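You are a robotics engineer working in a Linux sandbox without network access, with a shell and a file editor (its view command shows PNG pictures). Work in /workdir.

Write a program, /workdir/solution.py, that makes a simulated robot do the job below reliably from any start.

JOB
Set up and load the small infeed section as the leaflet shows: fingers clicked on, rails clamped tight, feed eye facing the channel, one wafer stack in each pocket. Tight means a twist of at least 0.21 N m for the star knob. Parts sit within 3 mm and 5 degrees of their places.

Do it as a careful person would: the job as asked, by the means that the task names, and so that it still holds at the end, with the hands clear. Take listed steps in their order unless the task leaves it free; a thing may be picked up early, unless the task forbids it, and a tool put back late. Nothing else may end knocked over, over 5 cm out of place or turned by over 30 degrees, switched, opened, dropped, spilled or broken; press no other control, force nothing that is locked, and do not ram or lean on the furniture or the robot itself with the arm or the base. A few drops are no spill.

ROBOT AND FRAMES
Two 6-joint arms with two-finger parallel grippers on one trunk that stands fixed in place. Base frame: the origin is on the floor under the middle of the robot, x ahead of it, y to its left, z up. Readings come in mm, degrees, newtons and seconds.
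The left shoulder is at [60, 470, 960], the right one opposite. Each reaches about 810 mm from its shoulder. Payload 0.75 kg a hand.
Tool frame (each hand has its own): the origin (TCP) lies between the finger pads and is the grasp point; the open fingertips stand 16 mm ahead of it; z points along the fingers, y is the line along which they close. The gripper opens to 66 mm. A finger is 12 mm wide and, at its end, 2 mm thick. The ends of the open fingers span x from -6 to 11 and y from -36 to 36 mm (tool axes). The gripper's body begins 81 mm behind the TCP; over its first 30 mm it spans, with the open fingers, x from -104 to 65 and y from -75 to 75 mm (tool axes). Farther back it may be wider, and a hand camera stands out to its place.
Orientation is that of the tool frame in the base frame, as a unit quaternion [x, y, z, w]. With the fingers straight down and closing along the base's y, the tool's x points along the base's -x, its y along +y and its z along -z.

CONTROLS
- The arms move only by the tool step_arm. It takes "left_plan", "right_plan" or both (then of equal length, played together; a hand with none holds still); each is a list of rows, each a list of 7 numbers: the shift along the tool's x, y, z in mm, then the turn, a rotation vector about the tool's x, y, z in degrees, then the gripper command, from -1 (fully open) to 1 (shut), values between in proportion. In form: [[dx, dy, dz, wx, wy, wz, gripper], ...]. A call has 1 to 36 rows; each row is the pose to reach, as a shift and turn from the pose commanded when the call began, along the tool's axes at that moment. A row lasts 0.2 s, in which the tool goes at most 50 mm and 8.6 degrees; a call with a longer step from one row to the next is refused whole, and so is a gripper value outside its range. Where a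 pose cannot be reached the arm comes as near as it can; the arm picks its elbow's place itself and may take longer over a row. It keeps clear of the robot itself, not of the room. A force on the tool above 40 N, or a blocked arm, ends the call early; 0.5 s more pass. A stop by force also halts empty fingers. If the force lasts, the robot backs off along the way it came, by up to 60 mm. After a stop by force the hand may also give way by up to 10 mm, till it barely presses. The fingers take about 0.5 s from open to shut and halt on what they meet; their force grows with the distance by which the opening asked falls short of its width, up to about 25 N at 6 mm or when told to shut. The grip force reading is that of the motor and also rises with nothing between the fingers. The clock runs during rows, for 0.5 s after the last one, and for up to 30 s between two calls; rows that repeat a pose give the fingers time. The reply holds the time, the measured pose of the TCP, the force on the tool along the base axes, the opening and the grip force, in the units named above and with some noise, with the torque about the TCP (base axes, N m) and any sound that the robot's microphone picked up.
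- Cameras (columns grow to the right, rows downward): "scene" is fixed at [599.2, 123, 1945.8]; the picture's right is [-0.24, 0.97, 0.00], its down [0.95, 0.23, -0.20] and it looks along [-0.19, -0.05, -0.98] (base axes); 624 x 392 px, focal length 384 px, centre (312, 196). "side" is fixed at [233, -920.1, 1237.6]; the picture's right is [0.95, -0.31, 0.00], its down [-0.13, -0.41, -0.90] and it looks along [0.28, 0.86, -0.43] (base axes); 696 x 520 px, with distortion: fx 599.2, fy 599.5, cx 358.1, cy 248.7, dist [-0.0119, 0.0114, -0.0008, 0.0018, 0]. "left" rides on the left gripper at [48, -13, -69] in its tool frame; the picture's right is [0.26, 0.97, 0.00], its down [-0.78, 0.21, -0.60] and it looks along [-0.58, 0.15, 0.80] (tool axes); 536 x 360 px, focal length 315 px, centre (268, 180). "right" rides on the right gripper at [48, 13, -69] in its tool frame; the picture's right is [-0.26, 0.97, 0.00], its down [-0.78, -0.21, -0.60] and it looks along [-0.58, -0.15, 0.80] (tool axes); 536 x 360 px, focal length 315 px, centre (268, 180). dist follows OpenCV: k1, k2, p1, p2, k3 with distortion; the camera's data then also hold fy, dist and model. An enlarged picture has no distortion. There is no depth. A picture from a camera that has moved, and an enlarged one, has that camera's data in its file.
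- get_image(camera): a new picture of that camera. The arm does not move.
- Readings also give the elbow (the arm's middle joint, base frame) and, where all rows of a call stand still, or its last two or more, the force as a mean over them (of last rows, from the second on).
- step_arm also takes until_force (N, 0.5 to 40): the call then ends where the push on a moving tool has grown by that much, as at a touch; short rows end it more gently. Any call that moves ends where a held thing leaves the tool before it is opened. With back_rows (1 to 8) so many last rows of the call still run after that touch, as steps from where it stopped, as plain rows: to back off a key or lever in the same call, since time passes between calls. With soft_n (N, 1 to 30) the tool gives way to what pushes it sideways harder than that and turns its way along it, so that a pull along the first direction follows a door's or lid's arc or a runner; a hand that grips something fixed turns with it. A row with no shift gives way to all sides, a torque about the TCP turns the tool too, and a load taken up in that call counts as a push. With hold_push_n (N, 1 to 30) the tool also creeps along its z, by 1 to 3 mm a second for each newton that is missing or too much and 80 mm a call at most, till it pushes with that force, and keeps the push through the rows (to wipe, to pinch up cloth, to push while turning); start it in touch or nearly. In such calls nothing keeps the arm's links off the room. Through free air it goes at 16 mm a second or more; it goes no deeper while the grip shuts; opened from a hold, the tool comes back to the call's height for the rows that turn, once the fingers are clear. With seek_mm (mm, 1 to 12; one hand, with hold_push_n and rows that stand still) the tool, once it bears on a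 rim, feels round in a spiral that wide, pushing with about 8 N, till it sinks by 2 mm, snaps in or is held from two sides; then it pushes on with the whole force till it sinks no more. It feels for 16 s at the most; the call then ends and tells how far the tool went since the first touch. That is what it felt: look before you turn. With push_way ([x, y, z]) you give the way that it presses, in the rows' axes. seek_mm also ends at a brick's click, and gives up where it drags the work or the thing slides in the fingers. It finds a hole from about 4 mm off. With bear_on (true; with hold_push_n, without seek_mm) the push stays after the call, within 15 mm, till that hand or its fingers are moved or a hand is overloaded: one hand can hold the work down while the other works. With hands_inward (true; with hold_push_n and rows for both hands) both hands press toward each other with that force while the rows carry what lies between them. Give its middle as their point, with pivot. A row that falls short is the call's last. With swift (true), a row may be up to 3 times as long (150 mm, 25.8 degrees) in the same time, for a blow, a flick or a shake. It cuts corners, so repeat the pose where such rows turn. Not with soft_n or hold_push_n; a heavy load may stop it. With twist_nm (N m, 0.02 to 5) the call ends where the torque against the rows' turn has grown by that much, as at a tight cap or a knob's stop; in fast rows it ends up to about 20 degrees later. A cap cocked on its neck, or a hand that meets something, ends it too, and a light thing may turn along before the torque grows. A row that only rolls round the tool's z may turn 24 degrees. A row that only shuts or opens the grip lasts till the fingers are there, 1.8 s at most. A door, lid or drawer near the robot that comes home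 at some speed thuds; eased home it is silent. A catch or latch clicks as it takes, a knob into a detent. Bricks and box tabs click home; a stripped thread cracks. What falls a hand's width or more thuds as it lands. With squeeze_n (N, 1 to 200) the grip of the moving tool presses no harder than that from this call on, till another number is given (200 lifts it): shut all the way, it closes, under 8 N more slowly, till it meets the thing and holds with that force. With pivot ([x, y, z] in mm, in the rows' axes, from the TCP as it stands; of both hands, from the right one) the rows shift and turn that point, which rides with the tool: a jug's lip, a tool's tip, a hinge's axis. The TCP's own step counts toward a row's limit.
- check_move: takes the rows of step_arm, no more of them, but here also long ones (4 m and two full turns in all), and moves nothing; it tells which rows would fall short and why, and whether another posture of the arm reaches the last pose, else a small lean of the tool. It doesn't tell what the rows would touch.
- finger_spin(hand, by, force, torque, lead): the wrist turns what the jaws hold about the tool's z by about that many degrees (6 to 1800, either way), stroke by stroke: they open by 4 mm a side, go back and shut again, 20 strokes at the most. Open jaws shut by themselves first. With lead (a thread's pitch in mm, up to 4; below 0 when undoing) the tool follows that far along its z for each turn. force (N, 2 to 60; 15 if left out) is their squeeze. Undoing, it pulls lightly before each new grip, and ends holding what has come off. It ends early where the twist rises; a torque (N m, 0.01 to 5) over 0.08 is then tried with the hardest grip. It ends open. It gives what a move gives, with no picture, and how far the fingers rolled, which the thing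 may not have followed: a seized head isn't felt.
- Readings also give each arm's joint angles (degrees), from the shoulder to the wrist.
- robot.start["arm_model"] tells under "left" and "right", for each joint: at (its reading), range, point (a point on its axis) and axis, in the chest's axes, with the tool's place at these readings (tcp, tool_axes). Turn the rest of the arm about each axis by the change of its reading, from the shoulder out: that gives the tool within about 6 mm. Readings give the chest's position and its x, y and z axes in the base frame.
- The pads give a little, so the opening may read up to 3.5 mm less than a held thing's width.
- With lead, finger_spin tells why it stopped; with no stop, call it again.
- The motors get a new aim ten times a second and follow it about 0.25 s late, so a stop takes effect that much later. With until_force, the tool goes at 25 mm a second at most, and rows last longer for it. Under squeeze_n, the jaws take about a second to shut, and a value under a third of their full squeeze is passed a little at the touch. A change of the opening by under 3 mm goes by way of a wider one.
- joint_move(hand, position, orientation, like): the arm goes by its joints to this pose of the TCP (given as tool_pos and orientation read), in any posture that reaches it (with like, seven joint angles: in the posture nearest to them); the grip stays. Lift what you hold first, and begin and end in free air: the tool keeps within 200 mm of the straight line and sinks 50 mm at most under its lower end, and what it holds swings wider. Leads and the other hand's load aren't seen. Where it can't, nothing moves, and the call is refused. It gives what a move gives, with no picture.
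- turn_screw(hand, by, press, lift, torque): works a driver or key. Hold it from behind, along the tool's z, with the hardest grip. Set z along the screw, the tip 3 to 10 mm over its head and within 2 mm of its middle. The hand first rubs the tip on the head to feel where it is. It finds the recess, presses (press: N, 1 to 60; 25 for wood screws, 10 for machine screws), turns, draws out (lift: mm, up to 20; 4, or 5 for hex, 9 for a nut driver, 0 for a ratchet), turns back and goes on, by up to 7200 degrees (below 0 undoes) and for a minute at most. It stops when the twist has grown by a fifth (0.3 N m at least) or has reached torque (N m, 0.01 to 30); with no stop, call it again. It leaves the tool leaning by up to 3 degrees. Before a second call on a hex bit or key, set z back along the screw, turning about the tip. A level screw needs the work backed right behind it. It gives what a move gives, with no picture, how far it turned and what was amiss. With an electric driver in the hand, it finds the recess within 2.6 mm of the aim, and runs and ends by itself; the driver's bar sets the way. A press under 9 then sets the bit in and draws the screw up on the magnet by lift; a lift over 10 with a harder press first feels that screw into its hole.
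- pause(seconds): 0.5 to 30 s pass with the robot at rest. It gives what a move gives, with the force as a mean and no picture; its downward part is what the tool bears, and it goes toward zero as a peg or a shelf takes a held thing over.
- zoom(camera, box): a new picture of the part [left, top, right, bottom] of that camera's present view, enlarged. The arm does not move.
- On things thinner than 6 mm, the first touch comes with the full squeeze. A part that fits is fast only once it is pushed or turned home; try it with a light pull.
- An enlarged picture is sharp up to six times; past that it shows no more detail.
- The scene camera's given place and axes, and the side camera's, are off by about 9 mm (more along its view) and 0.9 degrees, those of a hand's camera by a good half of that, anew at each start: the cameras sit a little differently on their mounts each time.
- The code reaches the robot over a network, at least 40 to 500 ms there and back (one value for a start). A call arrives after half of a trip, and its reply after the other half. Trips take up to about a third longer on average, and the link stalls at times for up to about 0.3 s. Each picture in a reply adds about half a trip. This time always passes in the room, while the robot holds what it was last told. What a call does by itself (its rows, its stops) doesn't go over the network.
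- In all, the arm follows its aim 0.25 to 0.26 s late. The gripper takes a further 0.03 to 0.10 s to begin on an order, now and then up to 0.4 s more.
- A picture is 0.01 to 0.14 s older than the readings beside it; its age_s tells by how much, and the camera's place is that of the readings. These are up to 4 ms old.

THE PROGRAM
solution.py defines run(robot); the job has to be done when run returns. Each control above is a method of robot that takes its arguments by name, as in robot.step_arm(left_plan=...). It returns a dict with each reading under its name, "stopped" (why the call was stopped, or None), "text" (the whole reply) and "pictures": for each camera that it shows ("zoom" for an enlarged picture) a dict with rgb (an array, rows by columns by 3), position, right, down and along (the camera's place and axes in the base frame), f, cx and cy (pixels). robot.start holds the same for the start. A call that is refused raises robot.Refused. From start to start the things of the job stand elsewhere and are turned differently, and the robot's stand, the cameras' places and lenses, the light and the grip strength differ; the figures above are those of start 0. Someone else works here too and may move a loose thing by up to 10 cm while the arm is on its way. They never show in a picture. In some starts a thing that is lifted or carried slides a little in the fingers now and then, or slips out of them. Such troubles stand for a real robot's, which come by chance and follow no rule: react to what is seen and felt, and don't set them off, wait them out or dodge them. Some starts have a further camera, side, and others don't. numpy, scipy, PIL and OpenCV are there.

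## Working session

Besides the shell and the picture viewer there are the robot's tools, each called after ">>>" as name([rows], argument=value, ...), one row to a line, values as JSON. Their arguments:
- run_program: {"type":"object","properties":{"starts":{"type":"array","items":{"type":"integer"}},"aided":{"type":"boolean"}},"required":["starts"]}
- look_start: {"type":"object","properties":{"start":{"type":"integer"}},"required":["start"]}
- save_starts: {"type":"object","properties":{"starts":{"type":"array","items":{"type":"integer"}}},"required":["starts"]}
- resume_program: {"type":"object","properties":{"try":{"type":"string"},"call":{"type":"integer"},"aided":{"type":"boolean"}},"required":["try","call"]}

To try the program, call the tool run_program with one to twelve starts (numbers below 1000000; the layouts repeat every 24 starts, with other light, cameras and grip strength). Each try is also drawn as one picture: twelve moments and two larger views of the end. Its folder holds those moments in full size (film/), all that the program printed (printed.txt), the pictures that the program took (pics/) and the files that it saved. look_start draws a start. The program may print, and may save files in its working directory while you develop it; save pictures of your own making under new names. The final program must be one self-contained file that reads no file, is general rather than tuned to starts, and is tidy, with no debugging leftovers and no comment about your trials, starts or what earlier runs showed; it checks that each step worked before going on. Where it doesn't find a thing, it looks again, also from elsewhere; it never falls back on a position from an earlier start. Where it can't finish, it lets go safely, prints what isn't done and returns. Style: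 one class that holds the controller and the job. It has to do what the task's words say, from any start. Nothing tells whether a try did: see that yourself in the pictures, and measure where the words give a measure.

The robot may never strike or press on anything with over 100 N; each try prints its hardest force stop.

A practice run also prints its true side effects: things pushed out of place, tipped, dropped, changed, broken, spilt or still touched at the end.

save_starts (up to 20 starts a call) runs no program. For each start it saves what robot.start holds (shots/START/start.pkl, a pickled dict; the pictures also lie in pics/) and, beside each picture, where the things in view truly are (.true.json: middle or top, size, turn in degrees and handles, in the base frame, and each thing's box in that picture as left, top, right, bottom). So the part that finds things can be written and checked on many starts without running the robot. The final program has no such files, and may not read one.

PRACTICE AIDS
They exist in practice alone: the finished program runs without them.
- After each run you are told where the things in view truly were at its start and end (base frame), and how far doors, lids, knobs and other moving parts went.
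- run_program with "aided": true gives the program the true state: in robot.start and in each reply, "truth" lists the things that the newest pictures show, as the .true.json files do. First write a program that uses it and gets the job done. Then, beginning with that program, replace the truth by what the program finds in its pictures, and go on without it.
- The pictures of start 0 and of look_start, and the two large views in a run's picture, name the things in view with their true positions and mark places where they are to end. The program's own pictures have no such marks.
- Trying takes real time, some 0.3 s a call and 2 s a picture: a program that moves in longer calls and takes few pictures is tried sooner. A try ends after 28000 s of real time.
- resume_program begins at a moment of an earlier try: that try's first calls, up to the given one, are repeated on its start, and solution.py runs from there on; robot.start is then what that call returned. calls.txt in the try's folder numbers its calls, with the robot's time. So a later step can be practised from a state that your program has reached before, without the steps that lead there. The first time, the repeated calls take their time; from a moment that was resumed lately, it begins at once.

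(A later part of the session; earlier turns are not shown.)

```bash
cd /workdir && cat src/e3_handling.py
```

```text
    # ------------------------------------------------------------------------ taking and letting go

    def holders(self):
        return [arm for arm in self.arms if arm.part]

    def tools_for(self, pose, height=0.0):
        """The goals for the arms at which the held part is so high over this pose."""
        return [(arm, shift(z=height) @ pose @ inverse(arm.hold)) for arm in self.holders()]

    def check_holds(self):
        for arm in self.holders():
            if not is_gripped(arm, arm.part.kind):
                name, arm.part = arm.part.kind.name, None
                self.lost.append((self.tool(arm) @ arm.hold)[:3, 3])
                raise RuntimeError(f"the {name} slipped out of the {arm.name} hand")

    def open_round(self, arm, pose, width):
        """Lets the jaws open, during the next move, as far round a part as there is room at this pose."""
        costs = pose_costs(arm, self.ground, np.array([shift(z=-5) @ pose] * len(SLACKS)), width + SLACKS, 9)
        self.set_jaws([arm], width + SLACKS[::-1][np.argmin((costs - 0.25 * SLACKS)[::-1])], 0)

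    def check_room(self, arm, planned, goal, width):
        """Raises if the goal has become much more awkward than the pose that was planned, or quite another."""
        before, now = pose_costs(arm, self.ground, np.array([planned, goal]), width + SLACKS[-1], 0.7)
        if now > before + 20 or distance(planned, goal) > 140:
            raise RuntimeError(f"the {arm.name} hand's grip has to be planned anew")

    def hover(self, arm, part, grip):
        """Brings the open jaws before the part; over a rail, so that the camera sees a hole or an end."""
        self.ground = ground_of(self.things())
        self.set_jaws([arm], grip.width + 30, 0)
        along = grip.pose[0, 3] * (part.kind is RAIL)
        pose = part.pose @ shift(np.sign(along) * max(0, HOLE - abs(along))) @ grip.pose @ shift(z=-45)
        self.travel(arm, self.raised(arm, pose, 8), alone=part.kind is not RAIL)

    def approach(self, arm, part, grip):
        """Brings the hand before the part and fits that once more, from close by."""
        self.hover(arm, part, grip)
        if self.locate(arm, part):
            return
        if part.kind is not RAIL and any(self.locate(view.arm, part) for view in self.views_round(part)):
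            raise RuntimeError(f"the {part.kind.name} was hard to see")
        self.lose(part)
        raise RuntimeError(f"the {part.kind.name} is no longer where it was")

    def straddle(self, arm, part, grip, planned):
        """Sets the open jaws round the part."""
        goal = part.pose @ grip.pose
        self.ground = ground_of(self.things(part))
        self.check_room(arm, planned @ grip.pose, goal, grip.width)
        self.open_round(arm, goal, grip.width)
        arm.grip, arm.low = grip, True
        for pose, pace, within in ((way_out(goal, 25), 10, (1, 1, 4)), (goal, 6, (0.7, 0.7, 1.5))):
            self.glide([(arm, pose)], pace)
            self.settle([(arm, pose)], within)
        miss = between(goal, self.tool(arm))
        if np.linalg.norm(miss[:3]) > 4 + 2 * shakiness(arm.joints):
            raise RuntimeError(f"the {arm.name} hand did not get round the {part.kind.name}")
        arm.hold = inverse(grip.pose @ nudge(miss * [1, 0, 1, 0, 1, 0]))

    def take(self, part, choices):
        """Grips the part with each of the arms in the way given for it."""
        part.trouble += 1
        for arm, grip in choices:
            planned = part.pose
            self.approach(arm, part, grip)
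            part.pose = nearest(part.pose @ np.array(part.kind.turns), planned)
            if arm is not choices[0][0] and abs(between(planned, part.pose)[0]) > 4 + 2 * part.trouble:
                raise RuntimeError(f"the two hands see the {part.kind.name} in different places")
            self.straddle(arm, part, grip, planned)
        arms = [arm for arm, _ in choices]
        self.set_jaws(arms, 0, 3, squeeze_n=part.kind.squeeze)
        if not all(is_gripped(arm, part.kind) and arm.opening < arm.grip.width + 3 for arm in arms):
            raise RuntimeError(f"a grip on the {part.kind.name} failed")
        self.forget(part)
        for arm in arms:
            arm.part = part

    def sight_held(self, arm):
        """Finds how the part sits in the jaws, where it may have slid."""
        kind, mount = arm.part.kind, self.mount(arm)
        at = [0.85 * arm.grip.pose[0, 3], 0, 0] if kind is RAIL else [0, 0, 0]
        view = self.look(arm, apply(self.tool(arm) @ arm.hold, at), 2.5 * kind.radius)
        view.covered[:] = 0
        screens = [solid(body, drawn=False).planes[0] @ mount for body in jaw_bodies(arm.opening)]
        pad = inverse(arm.hold) @ shift(*PAD)
        firm, slid = (search(view, kind.shape, inverse(mount) @ arm.hold, spread(mm, degrees, pad), screens)
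                      for mm, degrees in (((1, 0.5, 1), (1, 1.2, 1.5)), ((4, 0.6, 4), (3, 8, 4))))
        fit = slid if slid.support > firm.support + 0.1 else firm
        if fit.support < 0.45:
            raise RuntimeError(f"the {kind.name} sits askew in the {arm.name} hand")
        arm.hold = mount @ fit.pose

    def height_over(self, goal):
        return max((self.tool(arm) - tool)[2, 3] for arm, tool in self.tools_for(goal))

    def rub(self, goal, radius):
        """Moves the held part round in a small circle under a light push, against the drift that a push brings."""
        offsets = np.r_[ring(radius, 0, count=10), [[0, 0, 0]]] + max(self.height_over(goal) - 5, -1) * UP
        paths = []
        for arm, tool in self.tools_for(goal):
            drift = np.clip((self.tool(arm) - tool)[:3, 3], -2, 2) * [0.6, 0.6, 0]
            paths.append((arm, [self.joints_at(arm, shift(*offset - drift) @ tool) for offset in offsets]))
        self.follow(*paths)

    def enter_channel(self, arm, goal):
        """Slides a finger's foot, far edge first, off the deck into the channel; gives the height that is left."""
        foot = pose_of(apply(goal, -FINGER.rests[0][:3, 3]), self.bed)
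        tool = inverse(foot) @ goal @ inverse(arm.hold)
        self.follow((arm, [self.joints_at(arm, foot @ shift(x, 0, z) @ turn("y", lean) @ tool)
                           for x, z, lean in CHANNEL_ENTRY]))
        return CHANNEL_ENTRY[-1][1]

    def lower(self, goal, start, end):
        """Lowers the held part from one height over the goal to another; tells whether it got there."""
        lag = 7.0 if self.holders()[0].part.kind is RAIL else 2.7
        for height in np.linspace(start, end, int((start - end) / 10) + 2)[1:]:
            for radius in (0, 0.9, 2.0):
                if radius:
                    self.rub(goal, radius)
                self.glide(self.tools_for(goal, height), 4)
                if self.height_over(goal) < height + lag:
                    break
            else:
                return False
        return True

    def click(self, arm, tool):
        """Presses down at this pose, harder by steps, until a part is heard to snap home. The press stays on."""
        for force in (0, 2.5, 5, 8, 12):
            self.play([(arm, self.aims_for(arm, [self.joints_at(arm, tool)] * 3, -force * UP))])
            if self.heard[-1:] in (["snap"], ["click"]):
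                return True
        return False

    def release(self, pose, place=None):
        """Lets go of the held part, which then has this pose, and lifts the jaws off it."""
        arms = self.holders()
        part = arms[0].part
        part.pose, part.place = pose, place
        part.fallen &= part.kind is EYE or not is_upright(part.kind, pose)
        self.parts.append(part)
        for arm in arms:
            arm.part = None
        self.withdraw(arms)

    def withdraw(self, arms):
        for arm in arms:
            self.open_round(arm, self.tool(arm), arm.grip.width)
            arm.low = False
        self.play([(arm, [arm.aim] * 2) for arm in arms])
        self.glide([(arm, way_out(self.tool(arm), 28)) for arm in arms], 7)
        self.ground = ground_of(self.things())

    def carry(self, goal, height):
        """Brings the held part to so high over the goal; a rail goes level, in both hands."""
        arm = self.holders()[0]
        if arm.part.kind is not RAIL:
            self.travel(*self.tools_for(goal, height)[0])
            return
        lane = self.tools_for(lifted(goal, RAIL_LANE))
        for goals in ([(each, lifted(self.tool(each), tool[2, 3])) for each, tool in lane], lane,
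                      self.tools_for(goal, height)):
            if not any(self.glide(goals, 10) for _ in range(3)):
                raise RuntimeError("a rail is held up")
            self.settle(goals, 5)

    def set_down(self, goal):
        self.carry(goal, 12)
        self.lower(goal, 12, -0.5)
        self.release(goal)

    def set_in(self, goal, place):
        """Lines the held part up over its place and sets it in; where it catches, it tries again a little aside."""
        part, on_bed = self.holders()[0].part, inverse(self.bed) @ goal
        kind, planned = part.kind, self.tools_for(goal, part.kind.seat)
        clear = kind.clear + 8 * max(shakiness(self.joints_at(*plan)) for plan in planned)
        self.carry(goal, clear + 4)
        for arm in self.holders():
            self.sight_bed(self.look(arm))
        for aside in ((0, 0), (-1.1, 0), (0, 0), (1.1, 0), (-0.5, 1.3), (-0.5, -1.3)):
            for arm in self.holders():
                self.sight_held(arm)
            if kind is EYE:
                on_bed = inverse(self.bed) @ self.best_lean(self.holders()[0])
            goal = self.bed @ shift(*aside) @ on_bed
            for (arm, before), (_, tool) in zip(planned, self.tools_for(goal, kind.seat)):
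                self.check_room(arm, before, tool, arm.grip.width)
            self.settle(self.tools_for(goal, clear), (1, 1.6, 2.5) if kind is RAIL else (0.5, 0.5, 2))
            self.heard = []
            if self.lower(goal, self.enter_channel(self.holders()[0], goal) if kind is FINGER else clear, kind.seat):
                part.fast = self.click(*self.tools_for(goal)[0]) if kind.clicks else kind is not KNOB
                if kind is KNOB:
                    goal = self.start_thread(shift(z=kind.seat) @ goal)
                elif not kind.clicks:
                    self.settle(self.tools_for(goal, kind.seat), (2, 1.1, 3.5) if kind is STACK else 4)
                if part.fast or not kind.clicks or self.height_over(goal) < 5:
                    self.release(goal, place)
                    return
            self.glide(self.tools_for(goal, clear + 4), 6)
        raise RuntimeError(f"the {kind.name} does not go into its place")

    # ------------------------------------------------------------------------ turning the knobs

    def stroke_angle(self, arm, knob, near):
        """The clockwise angle, close to `near`, by which the tool stands turned about the knob."""
        return near + wrap(-heading((inverse(knob) @ self.tool(arm) @ inverse(arm.grip.pose))[:, 0]) - near)

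    def swing(self, arm, knob, start, end, pace, **options):
        """Turns the tool about a knob between two clockwise angles, following its thread; gives the angle reached."""
        angles = np.linspace(start, end, int(abs(end - start) / pace) + 2)[1:]
        path = [self.joints_at(arm, screwed(knob, angle) @ arm.grip.pose) for angle in angles]
        if self.follow((arm, path), swift=bool(pace > 8), **options):
            return end
        return self.stroke_angle(arm, knob, (start + end) / 2)

    def start_thread(self, knob):
        """Gives the knob its first turn on the stud while still holding it; gives its new pose."""
        arm = self.holders()[0]
        angle = np.clip(strokes(arm, self.ground, knob, [arm.grip])[0][0] - NOTCH, NOTCH, 4 * NOTCH)
        arm.part.turned = self.swing(arm, knob, 0, angle, 7, twist_nm=TIGHT)
        return screwed(knob, arm.part.turned)

    def stroke(self, arm, part, zero, span, by, hard):
        """Grips the knob, turns it by up to so many degrees and lets go; the tool keeps within `span` of `zero`."""
        knob, quick = lifted(zero, part.pose[2, 3]), 5.2 / max(abs(arm.grip.pose[2, 0]), 0.26)
        start = (3 - heading((inverse(knob) @ part.pose)[:, 0])) % NOTCH - 3
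        start += NOTCH * max(0, (span - by - start + NOTCH) // (2 * NOTCH))
        knob = knob @ shift(z=THREAD * start / 360)
        self.swing(arm, knob, self.stroke_angle(arm, knob, span / 2), start, quick)
        tool = screwed(knob, start) @ arm.grip.pose
        self.settle([(arm, tool)], (1.2, 1.2, 2) if hard else (2, 2, 3.5))
        if distance(self.tool(arm), tool) > 12:
            raise RuntimeError(f"the {arm.name} hand did not get round the knob again")
        self.set_jaws([arm], 0 if hard else 25.5, 1, squeeze_n=KNOB.squeeze)
        end = self.swing(arm, knob, start, min(start + by, max(span, start + 15)), 3 if hard else quick,
                         twist_nm=TIGHT if hard else SEATED)
        resisted = "torque" in self.stopped
        part.pose, part.turned = screwed(part.pose, end - start), part.turned + end - start
        self.set_jaws([arm], KNOB_OPENING, 1)
        return resisted

    def tighten(self, part):
        """Runs a knob down by quick, light strokes, then twists it slowly with a hard grip until it twice refuses.

        It refuses when the twist reaches TIGHT, or when it is seen not to have followed, as the jaws slip only above.
        """
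        self.ground = ground_of(self.things(part))
        ways = self.ways_at(KNOB, part.place, KNOB.grips)
        hand, k = np.unravel_index((ways.costs + 3 * ways.tools[..., 2, 2]).argmin(), ways.costs.shape)
        arm, grip, span = self.arms[hand], KNOB.grips[k], ways.angles[hand, k]
        zero = ways.tools[hand, k] @ inverse(grip.pose)
        part.pose = nearest(part.pose @ np.array(KNOB.turns), screwed(zero, span / 2))
        self.approach(arm, part, grip)
        self.straddle(arm, part, grip, part.pose)
        refusals = 0
        for _ in range(int(FREE_RUN / max(span, 15)) + 20):
            hard = refusals > 0 or part.turned > FREE_RUN - 1
            refused = self.stroke(arm, part, zero, span, 18 if refusals else 40 if hard else FREE_RUN - part.turned, hard)
            expected = part.pose
            if (hard or refused) and self.locate(arm, part):
                refused |= abs(between(expected, part.pose)[5]) > 7
            refusals = (refusals + (1 if hard else 0.5)) * refused
            if refusals >= 2:
                break
        self.withdraw([arm])
        if refusals < 2 or part.pose[2, 3] > zero[2, 3] + 2.5:
            raise RuntimeError("a knob does not run down tight")
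        part.fast = True
```

```bash
cd /workdir && cat src/e4_job.py src/f_run.py src/b2_parts.py
```

```text
    # ------------------------------------------------------------------------ the job

    def check_place(self, arm, part, grip):
        """Looks at a part that has been set in; if it is not true in its place, it counts as loose again."""
        self.hover(arm, part, grip)
        seen = False
        for viewer in itertools.chain([arm], (view.arm for view in self.views_round(part))):
            if self.locate(viewer, part):
                seen = True
                if is_true(part, self.bed):
                    return
        part.place, part.doubt = None, 0.0
        if not seen:
            self.lose(part)
        raise RuntimeError(f"the {part.kind.name} is not true in its place")

    def press_home(self, part):
        """Presses on a part that has not clicked, or may have come unclipped, with the tips of the shut jaws."""
        self.ground = ground_of(self.things(part))
        grips = presses(part.kind)
        ways = self.ways(part.kind, self.bed @ part.kind.places[part.place], grips)
        hand, k = np.unravel_index(ways.costs.argmin(), ways.costs.shape)
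        arm, home = self.arms[hand], ways.tools[hand, k]
        part.pose = nearest(part.pose @ np.array(part.kind.turns), home @ inverse(grips[k].pose))
        self.check_place(arm, part, grips[k])
        top = home if part.fast else pose_of((part.pose @ grips[k].pose)[:3, 3], home)
        self.set_jaws([arm], 0.5)
        self.travel(arm, shift(z=16) @ top)
        self.settle([(arm, shift(z=10) @ top)], (0.8, 0.8, 3))
        self.heard, part.doubt = [], 0.0
        self.glide([(arm, top)], 4)
        snapped = self.click(arm, home)
        self.pops -= snapped and part.fast
        for other in self.parts if self.pops <= 0 else ():
            other.doubt = 0.0
        part.fast |= snapped
        self.glide([(arm, shift(z=25) @ home)], 7)
        if not part.fast:
            part.place = None
            raise RuntimeError(f"the {part.kind.name} does not click")

    def move(self, part, place=None):
        """Brings a part to its place, setting it down on the way where the grip or the hand has to change."""
        for _ in range(4):
            if part.kind is EYE:
                self.find_lens(part)
            leg = self.route(part, place)
            self.take(part, [(leg.arm, leg.grip)])
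            if leg.place is not None:
                self.set_in(leg.goal, place)
                self.check_place(leg.arm, part, leg.grip)
                return
            self.set_down(leg.goal)
            if place is None:
                self.approach(leg.arm, part, leg.grip)
                return
        raise RuntimeError(f"the {part.kind.name} gets no nearer to its place")

    def mount_rail(self, part, place):
        goal = self.bed @ RAIL.places[place]
        part.pose = nearest([part.pose @ flip for flip in FLIPS], goal)
        self.ground = ground_of(self.things(part))
        costs, grips = zip(*self.rail_grips(part))
        if max(costs) > HOPELESS:
            raise RuntimeError("there is no way to bring the rail to its place")
        for arm in self.arms:
            self.rest(arm)
        self.take(part, list(zip(self.arms, grips)))
        self.set_in(goal, place)
        for arm in self.arms:
            self.check_place(arm, part, arm.grip)

    def clear_ahead(self):
        """Fetches those parts into the open that would be hard to reach once the bed is built up."""
        bare = built = self.things(*self.parts)
        for kind in KINDS:
            built = joined(built, *(placed(kind.shape, self.bed @ place) for place in kind.places))
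            for part in self.loose(kind) if kind is not RAIL else ():
                cost = self.awkwardness(part, built)
                if cost > 12 and self.awkwardness(part, bare) < cost - 5:
                    self.move(self.obstacle(part) or part)
                    return True
        return False

    def find_missing(self):
        while any(map(self.missing, KINDS)):
            near = self.lost.pop() if self.lost else None
            self.survey(near, fallen=True)
            if near is None and any(map(self.missing, KINDS)):
                raise RuntimeError("not all parts are to be found")
        self.lost = []

    def recover(self):
        """Frees the hands after a mishap; what they still hold is set down in the open."""
        arms = self.holders()
        if arms and arms[0].part.kind is RAIL:
            self.set_down(arms[0].part.pose)
        elif arms:
            arm, hand = arms[0], int(arms[0] is self.arms[1])
            self.ground = ground_of(self.things())
            stops = self.stops(arm.part.kind, [arm.grip], [380, self.tool(arm)[1, 3], TABLE], 4, arm.part.fallen)
            best = min(stops, key=lambda ways: ways.costs[hand, 0])
            self.set_down(best.tools[hand, 0] @ inverse(arm.grip.pose))
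        for arm in self.arms:
            if arm.low:
                self.withdraw([arm])

    def slack(self):
        """The parts that are in their places but not known to be fast."""
        return [part for part in self.parts if part.place is not None and (part.doubt or not part.fast)]

    def undone(self):
        return ([f"{len(self.open_places(kind))} x {kind.name} not in place" for kind in KINDS if self.open_places(kind)]
                + [f"1 x {part.kind.name} not fast" for part in self.slack()])

    def advance(self):
        """Does the next step of the leaflet."""
        self.recover()
        self.find_missing()
        self.cleared = self.cleared or not self.clear_ahead()
        if not self.cleared:
            return
        if self.slack():
            part = max(self.slack(), key=lambda part: part.doubt)
            (self.tighten if part.kind is KNOB else self.press_home)(part)
        else:
            part, place = self.choose(next(filter(self.open_places, KINDS)))
            other = self.obstacle(part)
            if other:
                self.move(other)
            elif part.kind is RAIL:
                self.mount_rail(part, place)
            else:
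                self.move(part, place)

    def prepare(self):
        self.find_leaflet(self.find_bed())
        self.survey()
        self.front = min([self.bed[0, 3] - 150, *(part.pose[0, 3] for part in self.parts)])

    def work(self):
        """Goes on step by step; after three mishaps in a row it looks for all loose parts afresh."""
        mishaps = in_a_row = 0
        while self.undone() and mishaps < 40 and in_a_row < 12:
            try:
                self.advance()
                in_a_row = 0
            except (RuntimeError, self.robot.Refused) as mishap:
                print("Trying again:", mishap)
                mishaps, in_a_row = mishaps + 1, in_a_row + 1
                if in_a_row % 3 == 0:
                    self.parts, self.lost = [part for part in self.parts if part.place is not None], []

    def finish(self):
        """Sets down what the hands may still hold and takes them clear of the work."""
        for step in (self.recover, *(functools.partial(self.rest, arm) for arm in self.arms)):
            try:
                step()
            except (RuntimeError, self.robot.Refused) as mishap:
                print("While clearing the hands:", mishap)


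def run(robot):
    job = Infeed(robot)
    try:
        job.prepare()
        job.work()
    except (RuntimeError, robot.Refused) as mishap:
        print("Stopped:", mishap)
    finally:
        job.finish()
    print("Not done: " + "; ".join(job.undone()) if job.undone() else "The infeed section is set up and loaded.")
# ---------------------------------------------------------------------------- the bed and its parts

TABLE = 740.0
DECK = 45.6
PITCH = 78.0
HOLE = 156.0  # from a rail's middle
STUDS = [(x, y) for x in (46.5, -46.5) for y in (HOLE, -HOLE)]
STUD_TOP = 73.6
THREAD = 1.25
KNOB_RISE = 7.9  # a knob that rests on its stud stands so much higher than a tight one
FREE_RUN = 2090.0  # degrees by which it then turns before it comes near the rail
KNOB_OPENING = 42.0
SEATED, TIGHT = 0.22, 0.3  # N m at which a quick and a slow stroke on a knob end
RAIL_LANE = TABLE + 112  # the height at which a rail is carried
# How a finger's foot enters the channel, which is hardly wider than it: shift across, height over its place, lean.
CHANNEL_ENTRY = [(-1.7, 18, 2), (-1.7, 16.5, 4), (-1.7, 14, 4), (-1.7, 12, 4), (-0.7, 12, 4), (0.3, 12, 4), (1.2, 12, 4),
                 (1, 11.5, 2), (0.3, 11, 0), (0, 11, 0)]
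NOTCH = 360 / 14  # the jaws fit a knob again after this angle
POST = np.array([86.5, -39.1, 0.0])
PLATFORM = solid(box((-200, 180), 620, (800, 833)))
SHOULDERS = joined(*(solid(box(60, 60, (-130, 30)) + shoulder(hand)) for hand in HANDS))
FLIPS = [shift(), turn("x", 180), turn("y", 180), turn("z", 180)]
LENS = box((10.5, 10.5), 4.5, (2.5, 7.5))[:4]


def peg(x, y, low, high, taper):
    return np.r_[box(x, y, (low, high - 2 * taper)), rectangle(x - taper, y - taper, high)]


def bed_shape():
    """The bed; its origin lies on the table under its middle, and the channel runs along y."""
    pieces = [solid(box(73, 254, (0, 29.7)), creases=False), solid(box(10.9, 14.8, (0, 63.4)) + POST),
              solid(peg(2.7, 4.95, 63.4, 71.7, 1.15) + POST)]
    pieces += [solid(drum(3.95, DECK - 2, STUD_TOP, stud, 16), creases=False) for stud in STUDS]
    for side in (-1, 1):
        pieces += [solid(box((8.5, 74.9), 259.9, (32.2, DECK)) * [side, 1, 1]),
                   solid(box(73, (252, 259.9), (0, 32.2)) * [1, side, 1])]
        pieces += [solid(box((70, 92.8), (197, 223), (0, 3.5)) * [side, end, 1], creases=False) for end in (-1, 1)]
        pieces += [solid(drum(5, 0, 9, (84 * side, y), 6), drawn=False) for y in (-210, 210)]
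    for y in PITCH * np.arange(-3, 4):
        pieces += [outline(rectangle(7.5, (y - 13, y + 13), 30.7), UP),
                   solid(peg(2.95, 2.95, 30.7, 38.6, 1.3) + [0, y, 0])]
    return joined(*pieces)


def knob_shape():
    angles = np.array([-1, -0.5, -0.25, 0, 0.25, 0.5, 1]) * np.pi / 7
    radii = np.array([12, 13.7, 14.7, 15.1, 14.7, 13.7, 12])
    lobe = np.r_[np.c_[radii * np.cos(angles), radii * np.sin(angles)], [[0, 0]]]
    lobe = solid(np.array([[*point, z] for point in lobe for z in (2, 13)]), creases=False)
    lobe.edges = lobe.edges[np.minimum(lobe.edges[:, 0], lobe.edges[:, 3]) > 1]
    return joined(*(placed(lobe, turn("z", k * 360 / 7)) for k in range(7)), solid(drum(12.2, 2, 13), drawn=False),
                  solid(drum(9.15, -13, 3), creases=False))


def grip(at, yaw, tilt, width, cost=0.0, depth=8.0, askew=0.0):
    """A way to hold a part, in its frame: the pads meet at `at`, and the tool leans by `tilt` to point toward `yaw`."""
    pose = shift(*at) @ turn("z", yaw) @ turn("y", 180 - tilt) @ turn("x", askew) @ shift(-PAD[0], 0, -depth)
    return SimpleNamespace(pose=pose, width=width, cost=cost)


def presses(kind):
    """Ways to press on a part's top with the lowest corner of the shut jaws, if need be short of its middle."""
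    top = kind.rests[0][2, 3]
    return [SimpleNamespace(
        pose=turn("z", yaw) @ grip((-short, 0, top), 0, tilt, 0, depth=15.2).pose @ shift(-4.5 * np.sign(tilt)),
        width=0, cost=abs(tilt) / 15 + 3 * short)
        for yaw in range(0, 360, 6) for tilt in range(-69, 70, 3) for short in ((0, 3, 6, 9) if kind is EYE else (0,))]


def across(length, width, yaw):
    """How far the jaws must open for a rectangle when the tool points toward `yaw`."""
    return length * abs(np.sin(yaw * RAD)) + width * abs(np.cos(yaw * RAD))


def eye_grips():
    """The eye is held by two faces, or across two corners where its post is only just within reach."""
    faces = [(yaw, tilt, height, depth, cost) for yaw in (0, 90, 180, 270) for height, depth, cost, tilts in (
        (7, 8, 0, range(-50, 71, 5)), (10, 10, 1, range(-50, 71, 5)), (0, 8, 1, (-135, -90, -45, 45, 90, 135, 180)))
        for tilt in tilts]
    corners = [(180 + side * yaw, tilt, height, depth, cost + 0.2 * abs(yaw - 34)) for side in (-1, 1)
               for yaw in (22, 28, 33, 35, 37, 39) for tilt in (40, 45, *np.arange(49, 71, 1.5))
               for height, depth, cost in ((7, 8, 5), (10, 10, 7), (12, 11.5, 11), (13, 13, 19))]
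    return [grip((0, 0, height), yaw, tilt, across(18.8, 27.4, yaw), cost, depth)
            for yaw, tilt, height, depth, cost in faces + corners]


def kind_of(name, shape, tint, rests=(), **traits):
    """A kind of part.

    `turns` leave it the same, `looks` leave its outline so, and `rests` are how it may lie if fallen. The
    `rough_grips` only serve to fetch it from an awkward spot. At `clear` mm over its place it touches nothing, and
    down to `seat` it slides freely. Once there, it is seen within `leeway` mm of its place along each axis.
    """
    corners = np.concatenate(shape.corners)
    usual = dict(face=shape, turns=FLIPS[:1], looks=traits.get("turns", FLIPS[:1]), yaws=range(0, 180, 15),
                 rough_grips=[], squeeze=200, clicks=False, leeway=(3.5, 3.5, 4))
    return SimpleNamespace(
        name=name, shape=shape, tint=tint, points=skin([corners], 8), radius=np.linalg.norm(corners, axis=1).max(),
        rests=[shift(z=-apply(rest, corners)[:, 2].min()) @ rest for rest in (shift(), *rests)], **{**usual, **traits})


BED = bed_shape()
BED_BULK = joined(solid(box(74.9, 259.9, (0, DECK))), solid(box(10.9, 14.8, (0, 63.4)) + POST))
PARTS_ROOM = solid(box(2000, 2000, (0, TABLE + 52)))  # what the parts may fill as long as they aren't found
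LEAFLET_ROOM = solid(np.r_[rectangle((90, 400), 340, 0), rectangle((230, 400), 340, 270)])  # likewise, the leaflet
LEAFLET = kind_of("leaflet", placed(solid(box(1.5, 210.5, 149), rough=1.5), turn("y", 30)), "pale",
                  yaws=range(-12, 13, 2))
LEAFLET_STAND = solid(np.r_[rectangle((-82, 160), 218, -134), rectangle((74, 82), 218, 136)])
FINGER = kind_of(
    "finger", joined(solid(box(12, 7.5, (-24.4, -12.4)), 0.5), solid(box(5, 7.5, (-12.4, 24.4)), 1.0)), "pale",
    places=[shift(0, PITCH * k, 55.1) @ turn("z", 90) for k in (0, -1, 1, -2, 2, -3, 3)],
    grips=[grip((0, 0, height), yaw, tilt, across(10, 15, yaw), cost, depth) for yaw in (0, 90)
           for tilt in range(-60, 61, 5) for height, depth, cost in ((12, 8, 0), (17, 8, 1), (12, 11.5, 2))],
    rough_grips=[*(grip((0, 0, height), yaw, tilt, across(10, 15, yaw), 2 + 0.1 * abs(wrap(yaw, 90)), 11.5)
                   for yaw in range(0, 180, 10) for tilt in range(-60, 61, 4) for height in (14, 20)),
                 *(grip((0, 0, height), yaw, tilt, across(10, 15, yaw), 2 + 0.2 * abs(wrap(yaw, 90)), 11.5)
                   for yaw in (-20, 0, 20, 70, 90, 110) for tilt in range(70, 291, 10) for height in (0, 16))],
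    turns=FLIPS[::3], rests=[turn("x", 90), turn("x", -90), turn("y", 100.8), turn("y", -100.8)],
    clear=19, seat=3.5, clicks=True)
RAIL = kind_of(
    "rail", joined(solid(box(250, 20, 9)), *(outline(ring(4.8, 9, (x, 0)), UP) for x in (-HOLE, HOLE))), "pale",
    places=[shift(x, 0, DECK + 9) @ turn("z", 90) for x in (46.5, -46.5)],
    grips=[*(grip((x, 0, 3.5), yaw, tilt, 40 + 0.3 * abs(askew), 1.5 * abs(askew) + 2 * (x < 150), askew=askew)
             for x in (117, 195, 225, 242) for yaw in (0, 180) for tilt in range(-30, 61, 5)
             for askew in (0, -3, 3, -6, 6, -9, 9)),
           *(grip((241, 0, 3.5), yaw + aside, tilt, 40 + 0.3 * abs(aside), 0.5 + 0.1 * abs(aside))
             for yaw in (0, 180) for tilt in range(30, 61, 5) for aside in (-12, -9, -6, 6, 9, 12))],
    yaws=np.arange(78, 103, 1.5), face=solid(box(250, 20, (8.8, 9)), creases=False), clear=33, seat=-0.5,
    leeway=(7, 3.5, 3))
KNOB = kind_of(
    "knob", knob_shape(), "dark", places=[shift(*stud, DECK + 31) for stud in STUDS],
    grips=[grip((0, 0, 7), yaw, tilt, 29.5) for yaw in (90, 270)
           for tilt in (*range(-50, 61, 5), -150, -135, -120, -90, 90, 120, 135, 150, 180)],
    rough_grips=[*(grip((0, 0, 10), yaw, tilt, 30, 2, 11.5) for yaw in (90, 103, 270, 283)
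                   for tilt in (*range(-60, 61, 3), *range(70, 291, 10))),
                 *(grip((0, 0, 0), yaw, 0, 27, 4, askew=askew) for yaw in range(0, 50, 7) for askew in (-90, 90))],
    turns=[turn("z", k * 360 / 7) for k in range(7)], yaws=range(0, 50, 10),
    rests=[turn("y", 180), turn("y", -90), turn("y", -71.5), turn("z", 180) @ turn("y", -90),
           turn("z", 180) @ turn("y", -71.5)], clear=KNOB_RISE + 6.5, seat=KNOB_RISE - 0.5, leeway=(3, 3, KNOB_RISE + 3))
EYE = kind_of(
    "eye", solid(box(9.25, 13.7, 16.1), 1.0), "blue", places=[shift(*POST[:2], 79.5) @ turn("z", 180)],
    grips=eye_grips(), looks=FLIPS, rests=[turn("x", 90), turn("y", -90)],
    rough_grips=[grip((0, 0, 11), yaw, tilt, across(18.8, 27.4, yaw), 2 + 0.1 * abs(wrap(yaw, 90)), 11)
                 for yaw in range(0, 360, 10) for tilt in range(-60, 61, 4)],
    clear=13, seat=3.5, clicks=True, leeway=(5, 5, 7))
STACK = kind_of(
    "stack", solid(drum(24, -25.7, 25.7)[:, [2, 0, 1]], creases=False, rough=0.6), "pale",
    places=[shift(0, PITCH * k, DECK + 22.6) @ turn("z", 90) for k in (0.5, -0.5, 1.5, -1.5, 2.5, -2.5)],
    grips=[grip((0, 0, 18), 90, 0, 52, 1, 11),
           *(grip((x, 0, 1), 0, tilt, 48.4, 1 + abs(x) / 8, 11) for tilt in range(-60, 61, 5) for x in (-8, 0, 8))],
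    rough_grips=[grip((0, 0, 8), 90, 0, 52),
                 *(grip((0, 0, 19), 90 + yaw, 0, 52 + 0.4 * abs(yaw) + 0.2 * abs(askew), 5, 11, askew)
                   for yaw in (-14, -7, 0, 7, 14) for askew in (-12, 0, 12)),
                 *(grip((x, 0, 3), yaw, tilt, 48.4 + 0.4 * abs(yaw), 3 + abs(yaw) / 5, 11)
                   for x in (-16, 0, 16) for yaw in (-15, 0, 15) for tilt in range(-60, 61, 5))],
    turns=[flip @ turn("x", roll) for flip in FLIPS[::3] for roll in range(0, 360, 6)], rests=[turn("y", 90)],
    looks=FLIPS[::3], squeeze=6.5, clear=38, seat=0.8, leeway=(2.7, 7, 4))
KINDS = [FINGER, RAIL, KNOB, EYE, STACK]
```

```bash
cd /workdir && cat src/e2_choosing.py src/cd_planning.py
```

```text
    # ------------------------------------------------------------------------ choosing what to do

    def open_places(self, kind):
        taken = [part.place for part in self.parts if part.kind is kind]
        return [place for place in range(len(kind.places)) if place not in taken]

    def ways(self, kind, pose, grips):
        """The costs and tool poses, by arm and grip, of holding a part that has this pose."""
        costs, tools = zip(*(holds(arm, self.ground, kind, pose, grips) for arm in self.arms))
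        return SimpleNamespace(costs=np.array(costs), tools=np.array(tools), place=None)

    def ways_at(self, kind, place, grips):
        """Likewise for a part in its place. There a knob is to be turned, and a far eye may go on leaning."""
        pose = self.bed @ kind.places[place]
        ways = self.ways(kind, pose, grips)
        if kind is KNOB:
            ways.angles, ways.tools = map(np.array, zip(*(strokes(arm, self.ground, pose, grips) for arm in self.arms)))
            ways.costs = 250 / (ways.angles + 1)
        for (k, arm), angle in itertools.product(enumerate(self.arms), range(15) if kind is EYE else ()):
            costs, tools = holds(arm, self.ground, kind, shift(z=kind.seat) @ leaned(pose, arm.name, angle), grips)
            better = costs + 3 + 0.6 * angle < ways.costs[k]
            ways.costs[k, better] = costs[better] + 3 + 0.6 * angle
            ways.tools[k, better] = shift(z=-kind.seat) @ tools[better]
        ways.costs[:, len(kind.grips):], ways.place = np.inf, place
        return ways

    def best_lean(self, arm):
        """The pose in which the eye goes onto its post best, as it now sits in the jaws."""
        held = SimpleNamespace(pose=inverse(arm.hold), width=arm.grip.width, cost=0)
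        return self.ways_at(EYE, 0, [held]).tools[int(arm is self.arms[1]), 0] @ arm.hold

    def stops(self, kind, grips, near, count, fallen=False):
        """Ways to set a part down in the open, on the table or on the bare deck."""
        spots = grid(self.bed[:3, 3] - [100, 0, 0], (150, 470), 10).reshape(-1, 3)
        spots = np.r_[spots[spots[:, 0] > self.front], apply(self.bed, grid([-42, 0, DECK], (0, 240), 10)[0])]
        yaws = range(0, 360, 15) if fallen or kind is EYE else kind.yaws
        return [self.ways(kind, shift(*spot) @ turn("z", yaw) @ rest, grips)
                for spot in free_spots(self.ground, kind, spots, near, count)
                for rest in (kind.rests if fallen else kind.rests[:1]) for yaw in yaws]

    def awkwardness(self, part, things):
        self.ground = ground_of(things)
        if part.kind is RAIL:
            return max(cost for cost, _ in self.rail_grips(part))
        return self.ways(part.kind, part.pose, part.kind.grips + part.kind.rough_grips).costs.min()

    def obstacle(self, part):
        """The loose part, if there is one, that keeps the hands from this one."""
        cost = self.awkwardness(part, self.things(part))
        for other in self.parts if cost > 15 else ():
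            if (other.place is None and other.kind is not RAIL
                    and np.linalg.norm((other.pose - part.pose)[:3, 3]) < 150 + part.kind.radius
                    and self.awkwardness(part, self.things(part, other)) < cost - 8
                    and self.awkwardness(other, self.things(other)) < cost - 8):
                return other
        return None

    def choose(self, kind):
        """The next place to fill, and the loose part that suits it best with the other places in mind."""
        parts, places = self.loose(kind), self.open_places(kind)
        if kind is RAIL:
            return min(parts, key=lambda rail: self.awkwardness(rail, self.things(rail)) + 5 * rail.trouble), places[0]
        self.ground = ground_of(self.things())
        ends = [self.ways_at(kind, place, kind.grips).costs for place in places]
        table = np.zeros((len(places), len(parts)))
        for k, part in enumerate(parts):
            self.ground = ground_of(self.things(part))
            start = self.ways(kind, part.pose, kind.grips).costs
            table[:, k] = [min((start + end).min(), start.min() + end.min() + DETOUR_COST, HOPELESS) for end in ends]
            table[0, k] += min(start.min(), HOPELESS) + 5 * part.trouble
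            table[:, k] -= [9 * HOPELESS * (distance(pose_of(part.pose[:3, 3], place), place) < 30)
                            for place in self.bed @ np.array(kind.places)[places]]
        return parts[linear_sum_assignment(table)[1][0]], places[0]

    def route(self, part, place):
        """The first leg of the part's best way to its place or, with no place, to where it is easy to take."""
        kind = part.kind
        self.ground = ground_of(self.things(part))
        rough = self.ways(kind, part.pose, kind.rough_grips).costs.min(0)
        grips = kind.grips + [kind.rough_grips[k] for k in np.argsort(rough)[:8]]
        start = self.ways(kind, part.pose, grips)
        if place is None:
            ends = self.stops(kind, grips, [400, np.sign(part.pose[1, 3]) * 450, TABLE], 2)
            costs = np.array([ways.costs + ways.costs.min() for ways in ends])
        else:
            ends = [self.ways_at(kind, place, grips)]
            if (start.costs + ends[0].costs).min() > start.costs.min() + ends[0].costs.min() + DETOUR_COST:
                ends += self.stops(kind, grips, [380, (self.bed @ kind.places[place])[1, 3] / 3, TABLE], 3)
                ends += self.stops(kind, grips, [400, part.pose[1, 3], TABLE], 1, part.fallen)
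            costs = np.array([ways.costs for ways in ends])
            further = np.r_[0, np.full(len(ends) - 1, np.inf)][:, None, None]
            for _ in range(3):
                further[1:] = DETOUR_COST + (costs[1:] + (costs + further).min(0)).min((1, 2), keepdims=True)
            costs += further
        totals = start.costs + costs
        if totals.min() > HOPELESS:
            raise RuntimeError(f"there is no way to bring the {kind.name} to its place")
        stop, hand, k = np.unravel_index(totals.argmin(), totals.shape)
        part.pose, goal = (ways.tools[hand, k] @ inverse(grips[k].pose) for ways in (start, ends[stop]))
        return SimpleNamespace(arm=self.arms[hand], grip=grips[k], goal=goal, place=ends[stop].place,
                               costs=(start.costs[hand, k], ends[stop].costs[hand, k]))

    def rail_grips(self, part):
        """For each arm, the cost and the grip of its best way to bring its own end of a rail to the next place."""
        goal = self.bed @ RAIL.places[self.open_places(RAIL)[0]]
        poses = nearest([part.pose @ flip for flip in FLIPS], goal), goal
        choices = []
        for arm, flip in zip(self.arms, FLIPS[::3]):
            grips = [SimpleNamespace(pose=flip @ g.pose, width=g.width, cost=g.cost) for g in RAIL.grips]
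            costs = sum(holds(arm, self.ground, RAIL, pose, grips)[0] for pose in poses)
            costs += 0.3 * holds(arm, self.ground, RAIL, lifted(poses[0], RAIL_LANE), grips)[0]
            choices.append((costs.min(), grips[costs.argmin()]))
        return choices

# ---------------------------------------------------------------------------- room and reach

MAP_CORNER, MAP_SIZE = np.array([0, -760]), np.array([1050, 1520])
MARGINS = (0, 2, 3, 5, 8, 22)
MARGIN_COSTS = np.array([40, 8, 4, 2, 1, 0.5])
SLACKS = np.array([14, 10, 6])  # by which the jaws may open wider than what they are to hold
DETOUR_COST = 7.0  # of setting a part down to take it anew
HOPELESS = 150.0


def height_map(bodies):
    """The height of the highest of these bodies over each square millimetre; rows go with y."""
    heights = np.full(MAP_SIZE[::-1], TABLE, np.float32)
    for corners, planes in zip(bodies.corners, bodies.planes):
        cells = np.rint(corners[:, :2] - MAP_CORNER).astype(np.int32)
        low, high = np.clip([cells.min(0), cells.max(0) + 1], 0, MAP_SIZE)
        region = heights[low[1]:high[1], low[0]:high[0]]
        if region.size:
            inside = np.zeros(region.shape, np.uint8)
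            cv2.fillConvexPoly(inside, cv2.convexHull((cells - low).astype(np.int32)), 1)
            x, y = (np.arange(low[k], high[k]) + MAP_CORNER[k] for k in (0, 1))
            top = np.min([-(a * x + b * y[:, None] + d) / c for a, b, c, d in planes if c > 0.1], axis=0)
            region[:] = np.maximum(region, inside * top)
    return heights


def ground_of(bodies):
    """Height maps of the bodies, grown by each of the margins; only the widest also keeps off the table."""
    heights = height_map(joined(bodies, SHOULDERS))
    grown = [cv2.dilate(heights, np.ones((2 * margin + 1,) * 2, np.uint8)) for margin in MARGINS]
    return cv2.merge([layer + np.float32(0.7 * margin) * ((layer > TABLE) | (margin == MARGINS[-1]))
                      for layer, margin in zip(grown, MARGINS)])


def under(ground, points):
    cells = np.clip(np.rint(points[..., :2]) - MAP_CORNER, 0, MAP_SIZE - 1).astype(int)
    return ground[cells[..., 1], cells[..., 0]]


def lack(ground, points):
    """By how much these points would have to rise to keep each of the margins."""
    return (under(ground, points) - points[..., 2:]).max(-2)


def pose_costs(arm, ground, tools, openings, stretch=0.0):
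    """How awkward each tool pose is, for want of reach or of room."""
    joints = joints_for(arm.name, tools @ inverse(nudge(arm.errors[12:18]))) - arm.errors[:6]
    room = joint_room(joints) + stretch
    costs = np.where(room > 0, 2 * ramp(room, 17, 0) ** 2 + 5 * ramp(room, 4, 0) + 3 * (1 + tools[:, 2, 2]) ** 2, np.inf)
    costs += 7 * shakiness(joints) + 0.6 * ((joints[:, [3, 5]] / 150) ** 2).sum(1)
    able, openings = np.flatnonzero(room > 0), np.broadcast_to(openings, len(tools))
    for some in np.array_split(able, len(able) // 200 + 1):
        points = hand_points(arm.name, openings[some])
        short = lack(ground, points @ tools[some, :3, :3].transpose(0, 2, 1) + tools[some, None, :3, 3])
        costs[some] += ramp(short, 0, 3) @ MARGIN_COSTS + 15 * np.maximum(short[:, 0] - 3, 0)
    return costs


def holds(arm, ground, kind, pose, grips):
    """For each grip, the cost and the tool pose of the arm's best way to hold a part that has this pose."""
    tools = (pose @ np.array(kind.turns))[:, None] @ np.array([g.pose for g in grips])
    openings = np.broadcast_to([g.width + SLACKS[-1] for g in grips], tools.shape[:2])
    slant = abs(tools[..., 2, 1])
    level = (slant < 0.52) & (tools[..., 2, 2] < -0.3)
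    costs = np.full(level.shape, np.inf)
    costs[level] = pose_costs(arm, ground, tools[level], openings[level]) + 5 * slant[level]
    best = costs.argmin(0), np.arange(len(grips))
    return costs[best] + [g.cost / 2 for g in grips], tools[best]


def strokes(arm, ground, pose, grips):
    """For each grip, the angle and the first tool pose of the arm's widest clockwise stroke on a knob."""
    notches = np.array([turn("z", -k * NOTCH / 2) for k in range(28)])
    tools = (pose @ notches)[:, None] @ np.array([g.pose for g in grips])
    costs = [pose_costs(arm, ground, shift(z=z) @ tools.reshape(-1, 4, 4), KNOB_OPENING) for z in (0, KNOB.clear)]
    costs = np.max(costs, 0).reshape(len(notches), -1)
    free = costs < np.minimum(costs.min(0) + 2, min(costs.min() + 5, 30))
    joints = joints_for(arm.name, tools.reshape(-1, 4, 4)).reshape(len(notches), -1, 6)
    steps = free & np.roll(free, -1, 0) & (abs(joints - np.roll(joints, -1, 0)).max(-1) < 50)
    runs = np.cumprod([np.roll(steps, -k, 0) for k in range(len(notches))], 0).sum(0)
    return runs.max(0) // 2 * NOTCH, tools[runs.argmax(0), np.arange(len(grips))]


def screwed(knob, angle):
    return knob @ turn("z", -angle) @ shift(z=-THREAD * angle / 360)


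def leaned(eye, hand, angle):
    """The eye's pose when it leans toward that hand's shoulder, about the mouth of its socket."""
    pivot = shift(*apply(eye, [0, 0, -14])) @ turn("z", heading(shoulder(hand) - eye[:3, 3]))
    return pivot @ turn("y", angle) @ inverse(pivot) @ eye


def way_out(tool, length):
    """The tool's pose after it has risen by so much along the faces of its jaws."""
    return shift(*length * unit(UP - tool[2, 1] * tool[:3, 1])) @ tool


def is_gripped(arm, kind):
    return arm.opening > min(g.width for g in (arm.grip, *kind.grips)) - 4.5


def is_true(part, bed):
    """Whether a part stands true in its place; a knob may still be high on its stud."""
    off = inverse(bed @ part.kind.places[part.place]) @ part.pose
    return (abs(off[:3, 3]) < part.kind.leeway).all() and (part.kind is KNOB or abs(wrap(heading(off[:, 0]), 180)) < 5)


def free_spots(ground, kind, spots, wish, count):
    """A few spots, out of those given and near the point `wish`, where a part can stand clear of all else."""
    heights = under(ground[..., 0], spots[:, None] + np.concatenate([ring(r, 0) for r in range(4, 70, 4)]))
    heights = heights.reshape(len(spots), -1, 24) - spots[:, None, 2:]
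    rings = int(np.linalg.norm(kind.points[:, :2], axis=1).max() + 8) // 4
    level = (np.ptp(heights[:, :rings], axis=(1, 2)) < 1.5) & (abs(heights[:, 0, 0]) < 8)
    costs = np.linalg.norm((spots - wish)[:, :2], axis=1) + 200 * (heights > 15).mean((1, 2)) + spots[:, 2]
    chosen = []
    for spot in spots[level][np.argsort(costs[level])]:
        if len(chosen) < count and all(np.linalg.norm(spot - other) > 70 for other in chosen):
            chosen.append(spot)
    return chosen
```

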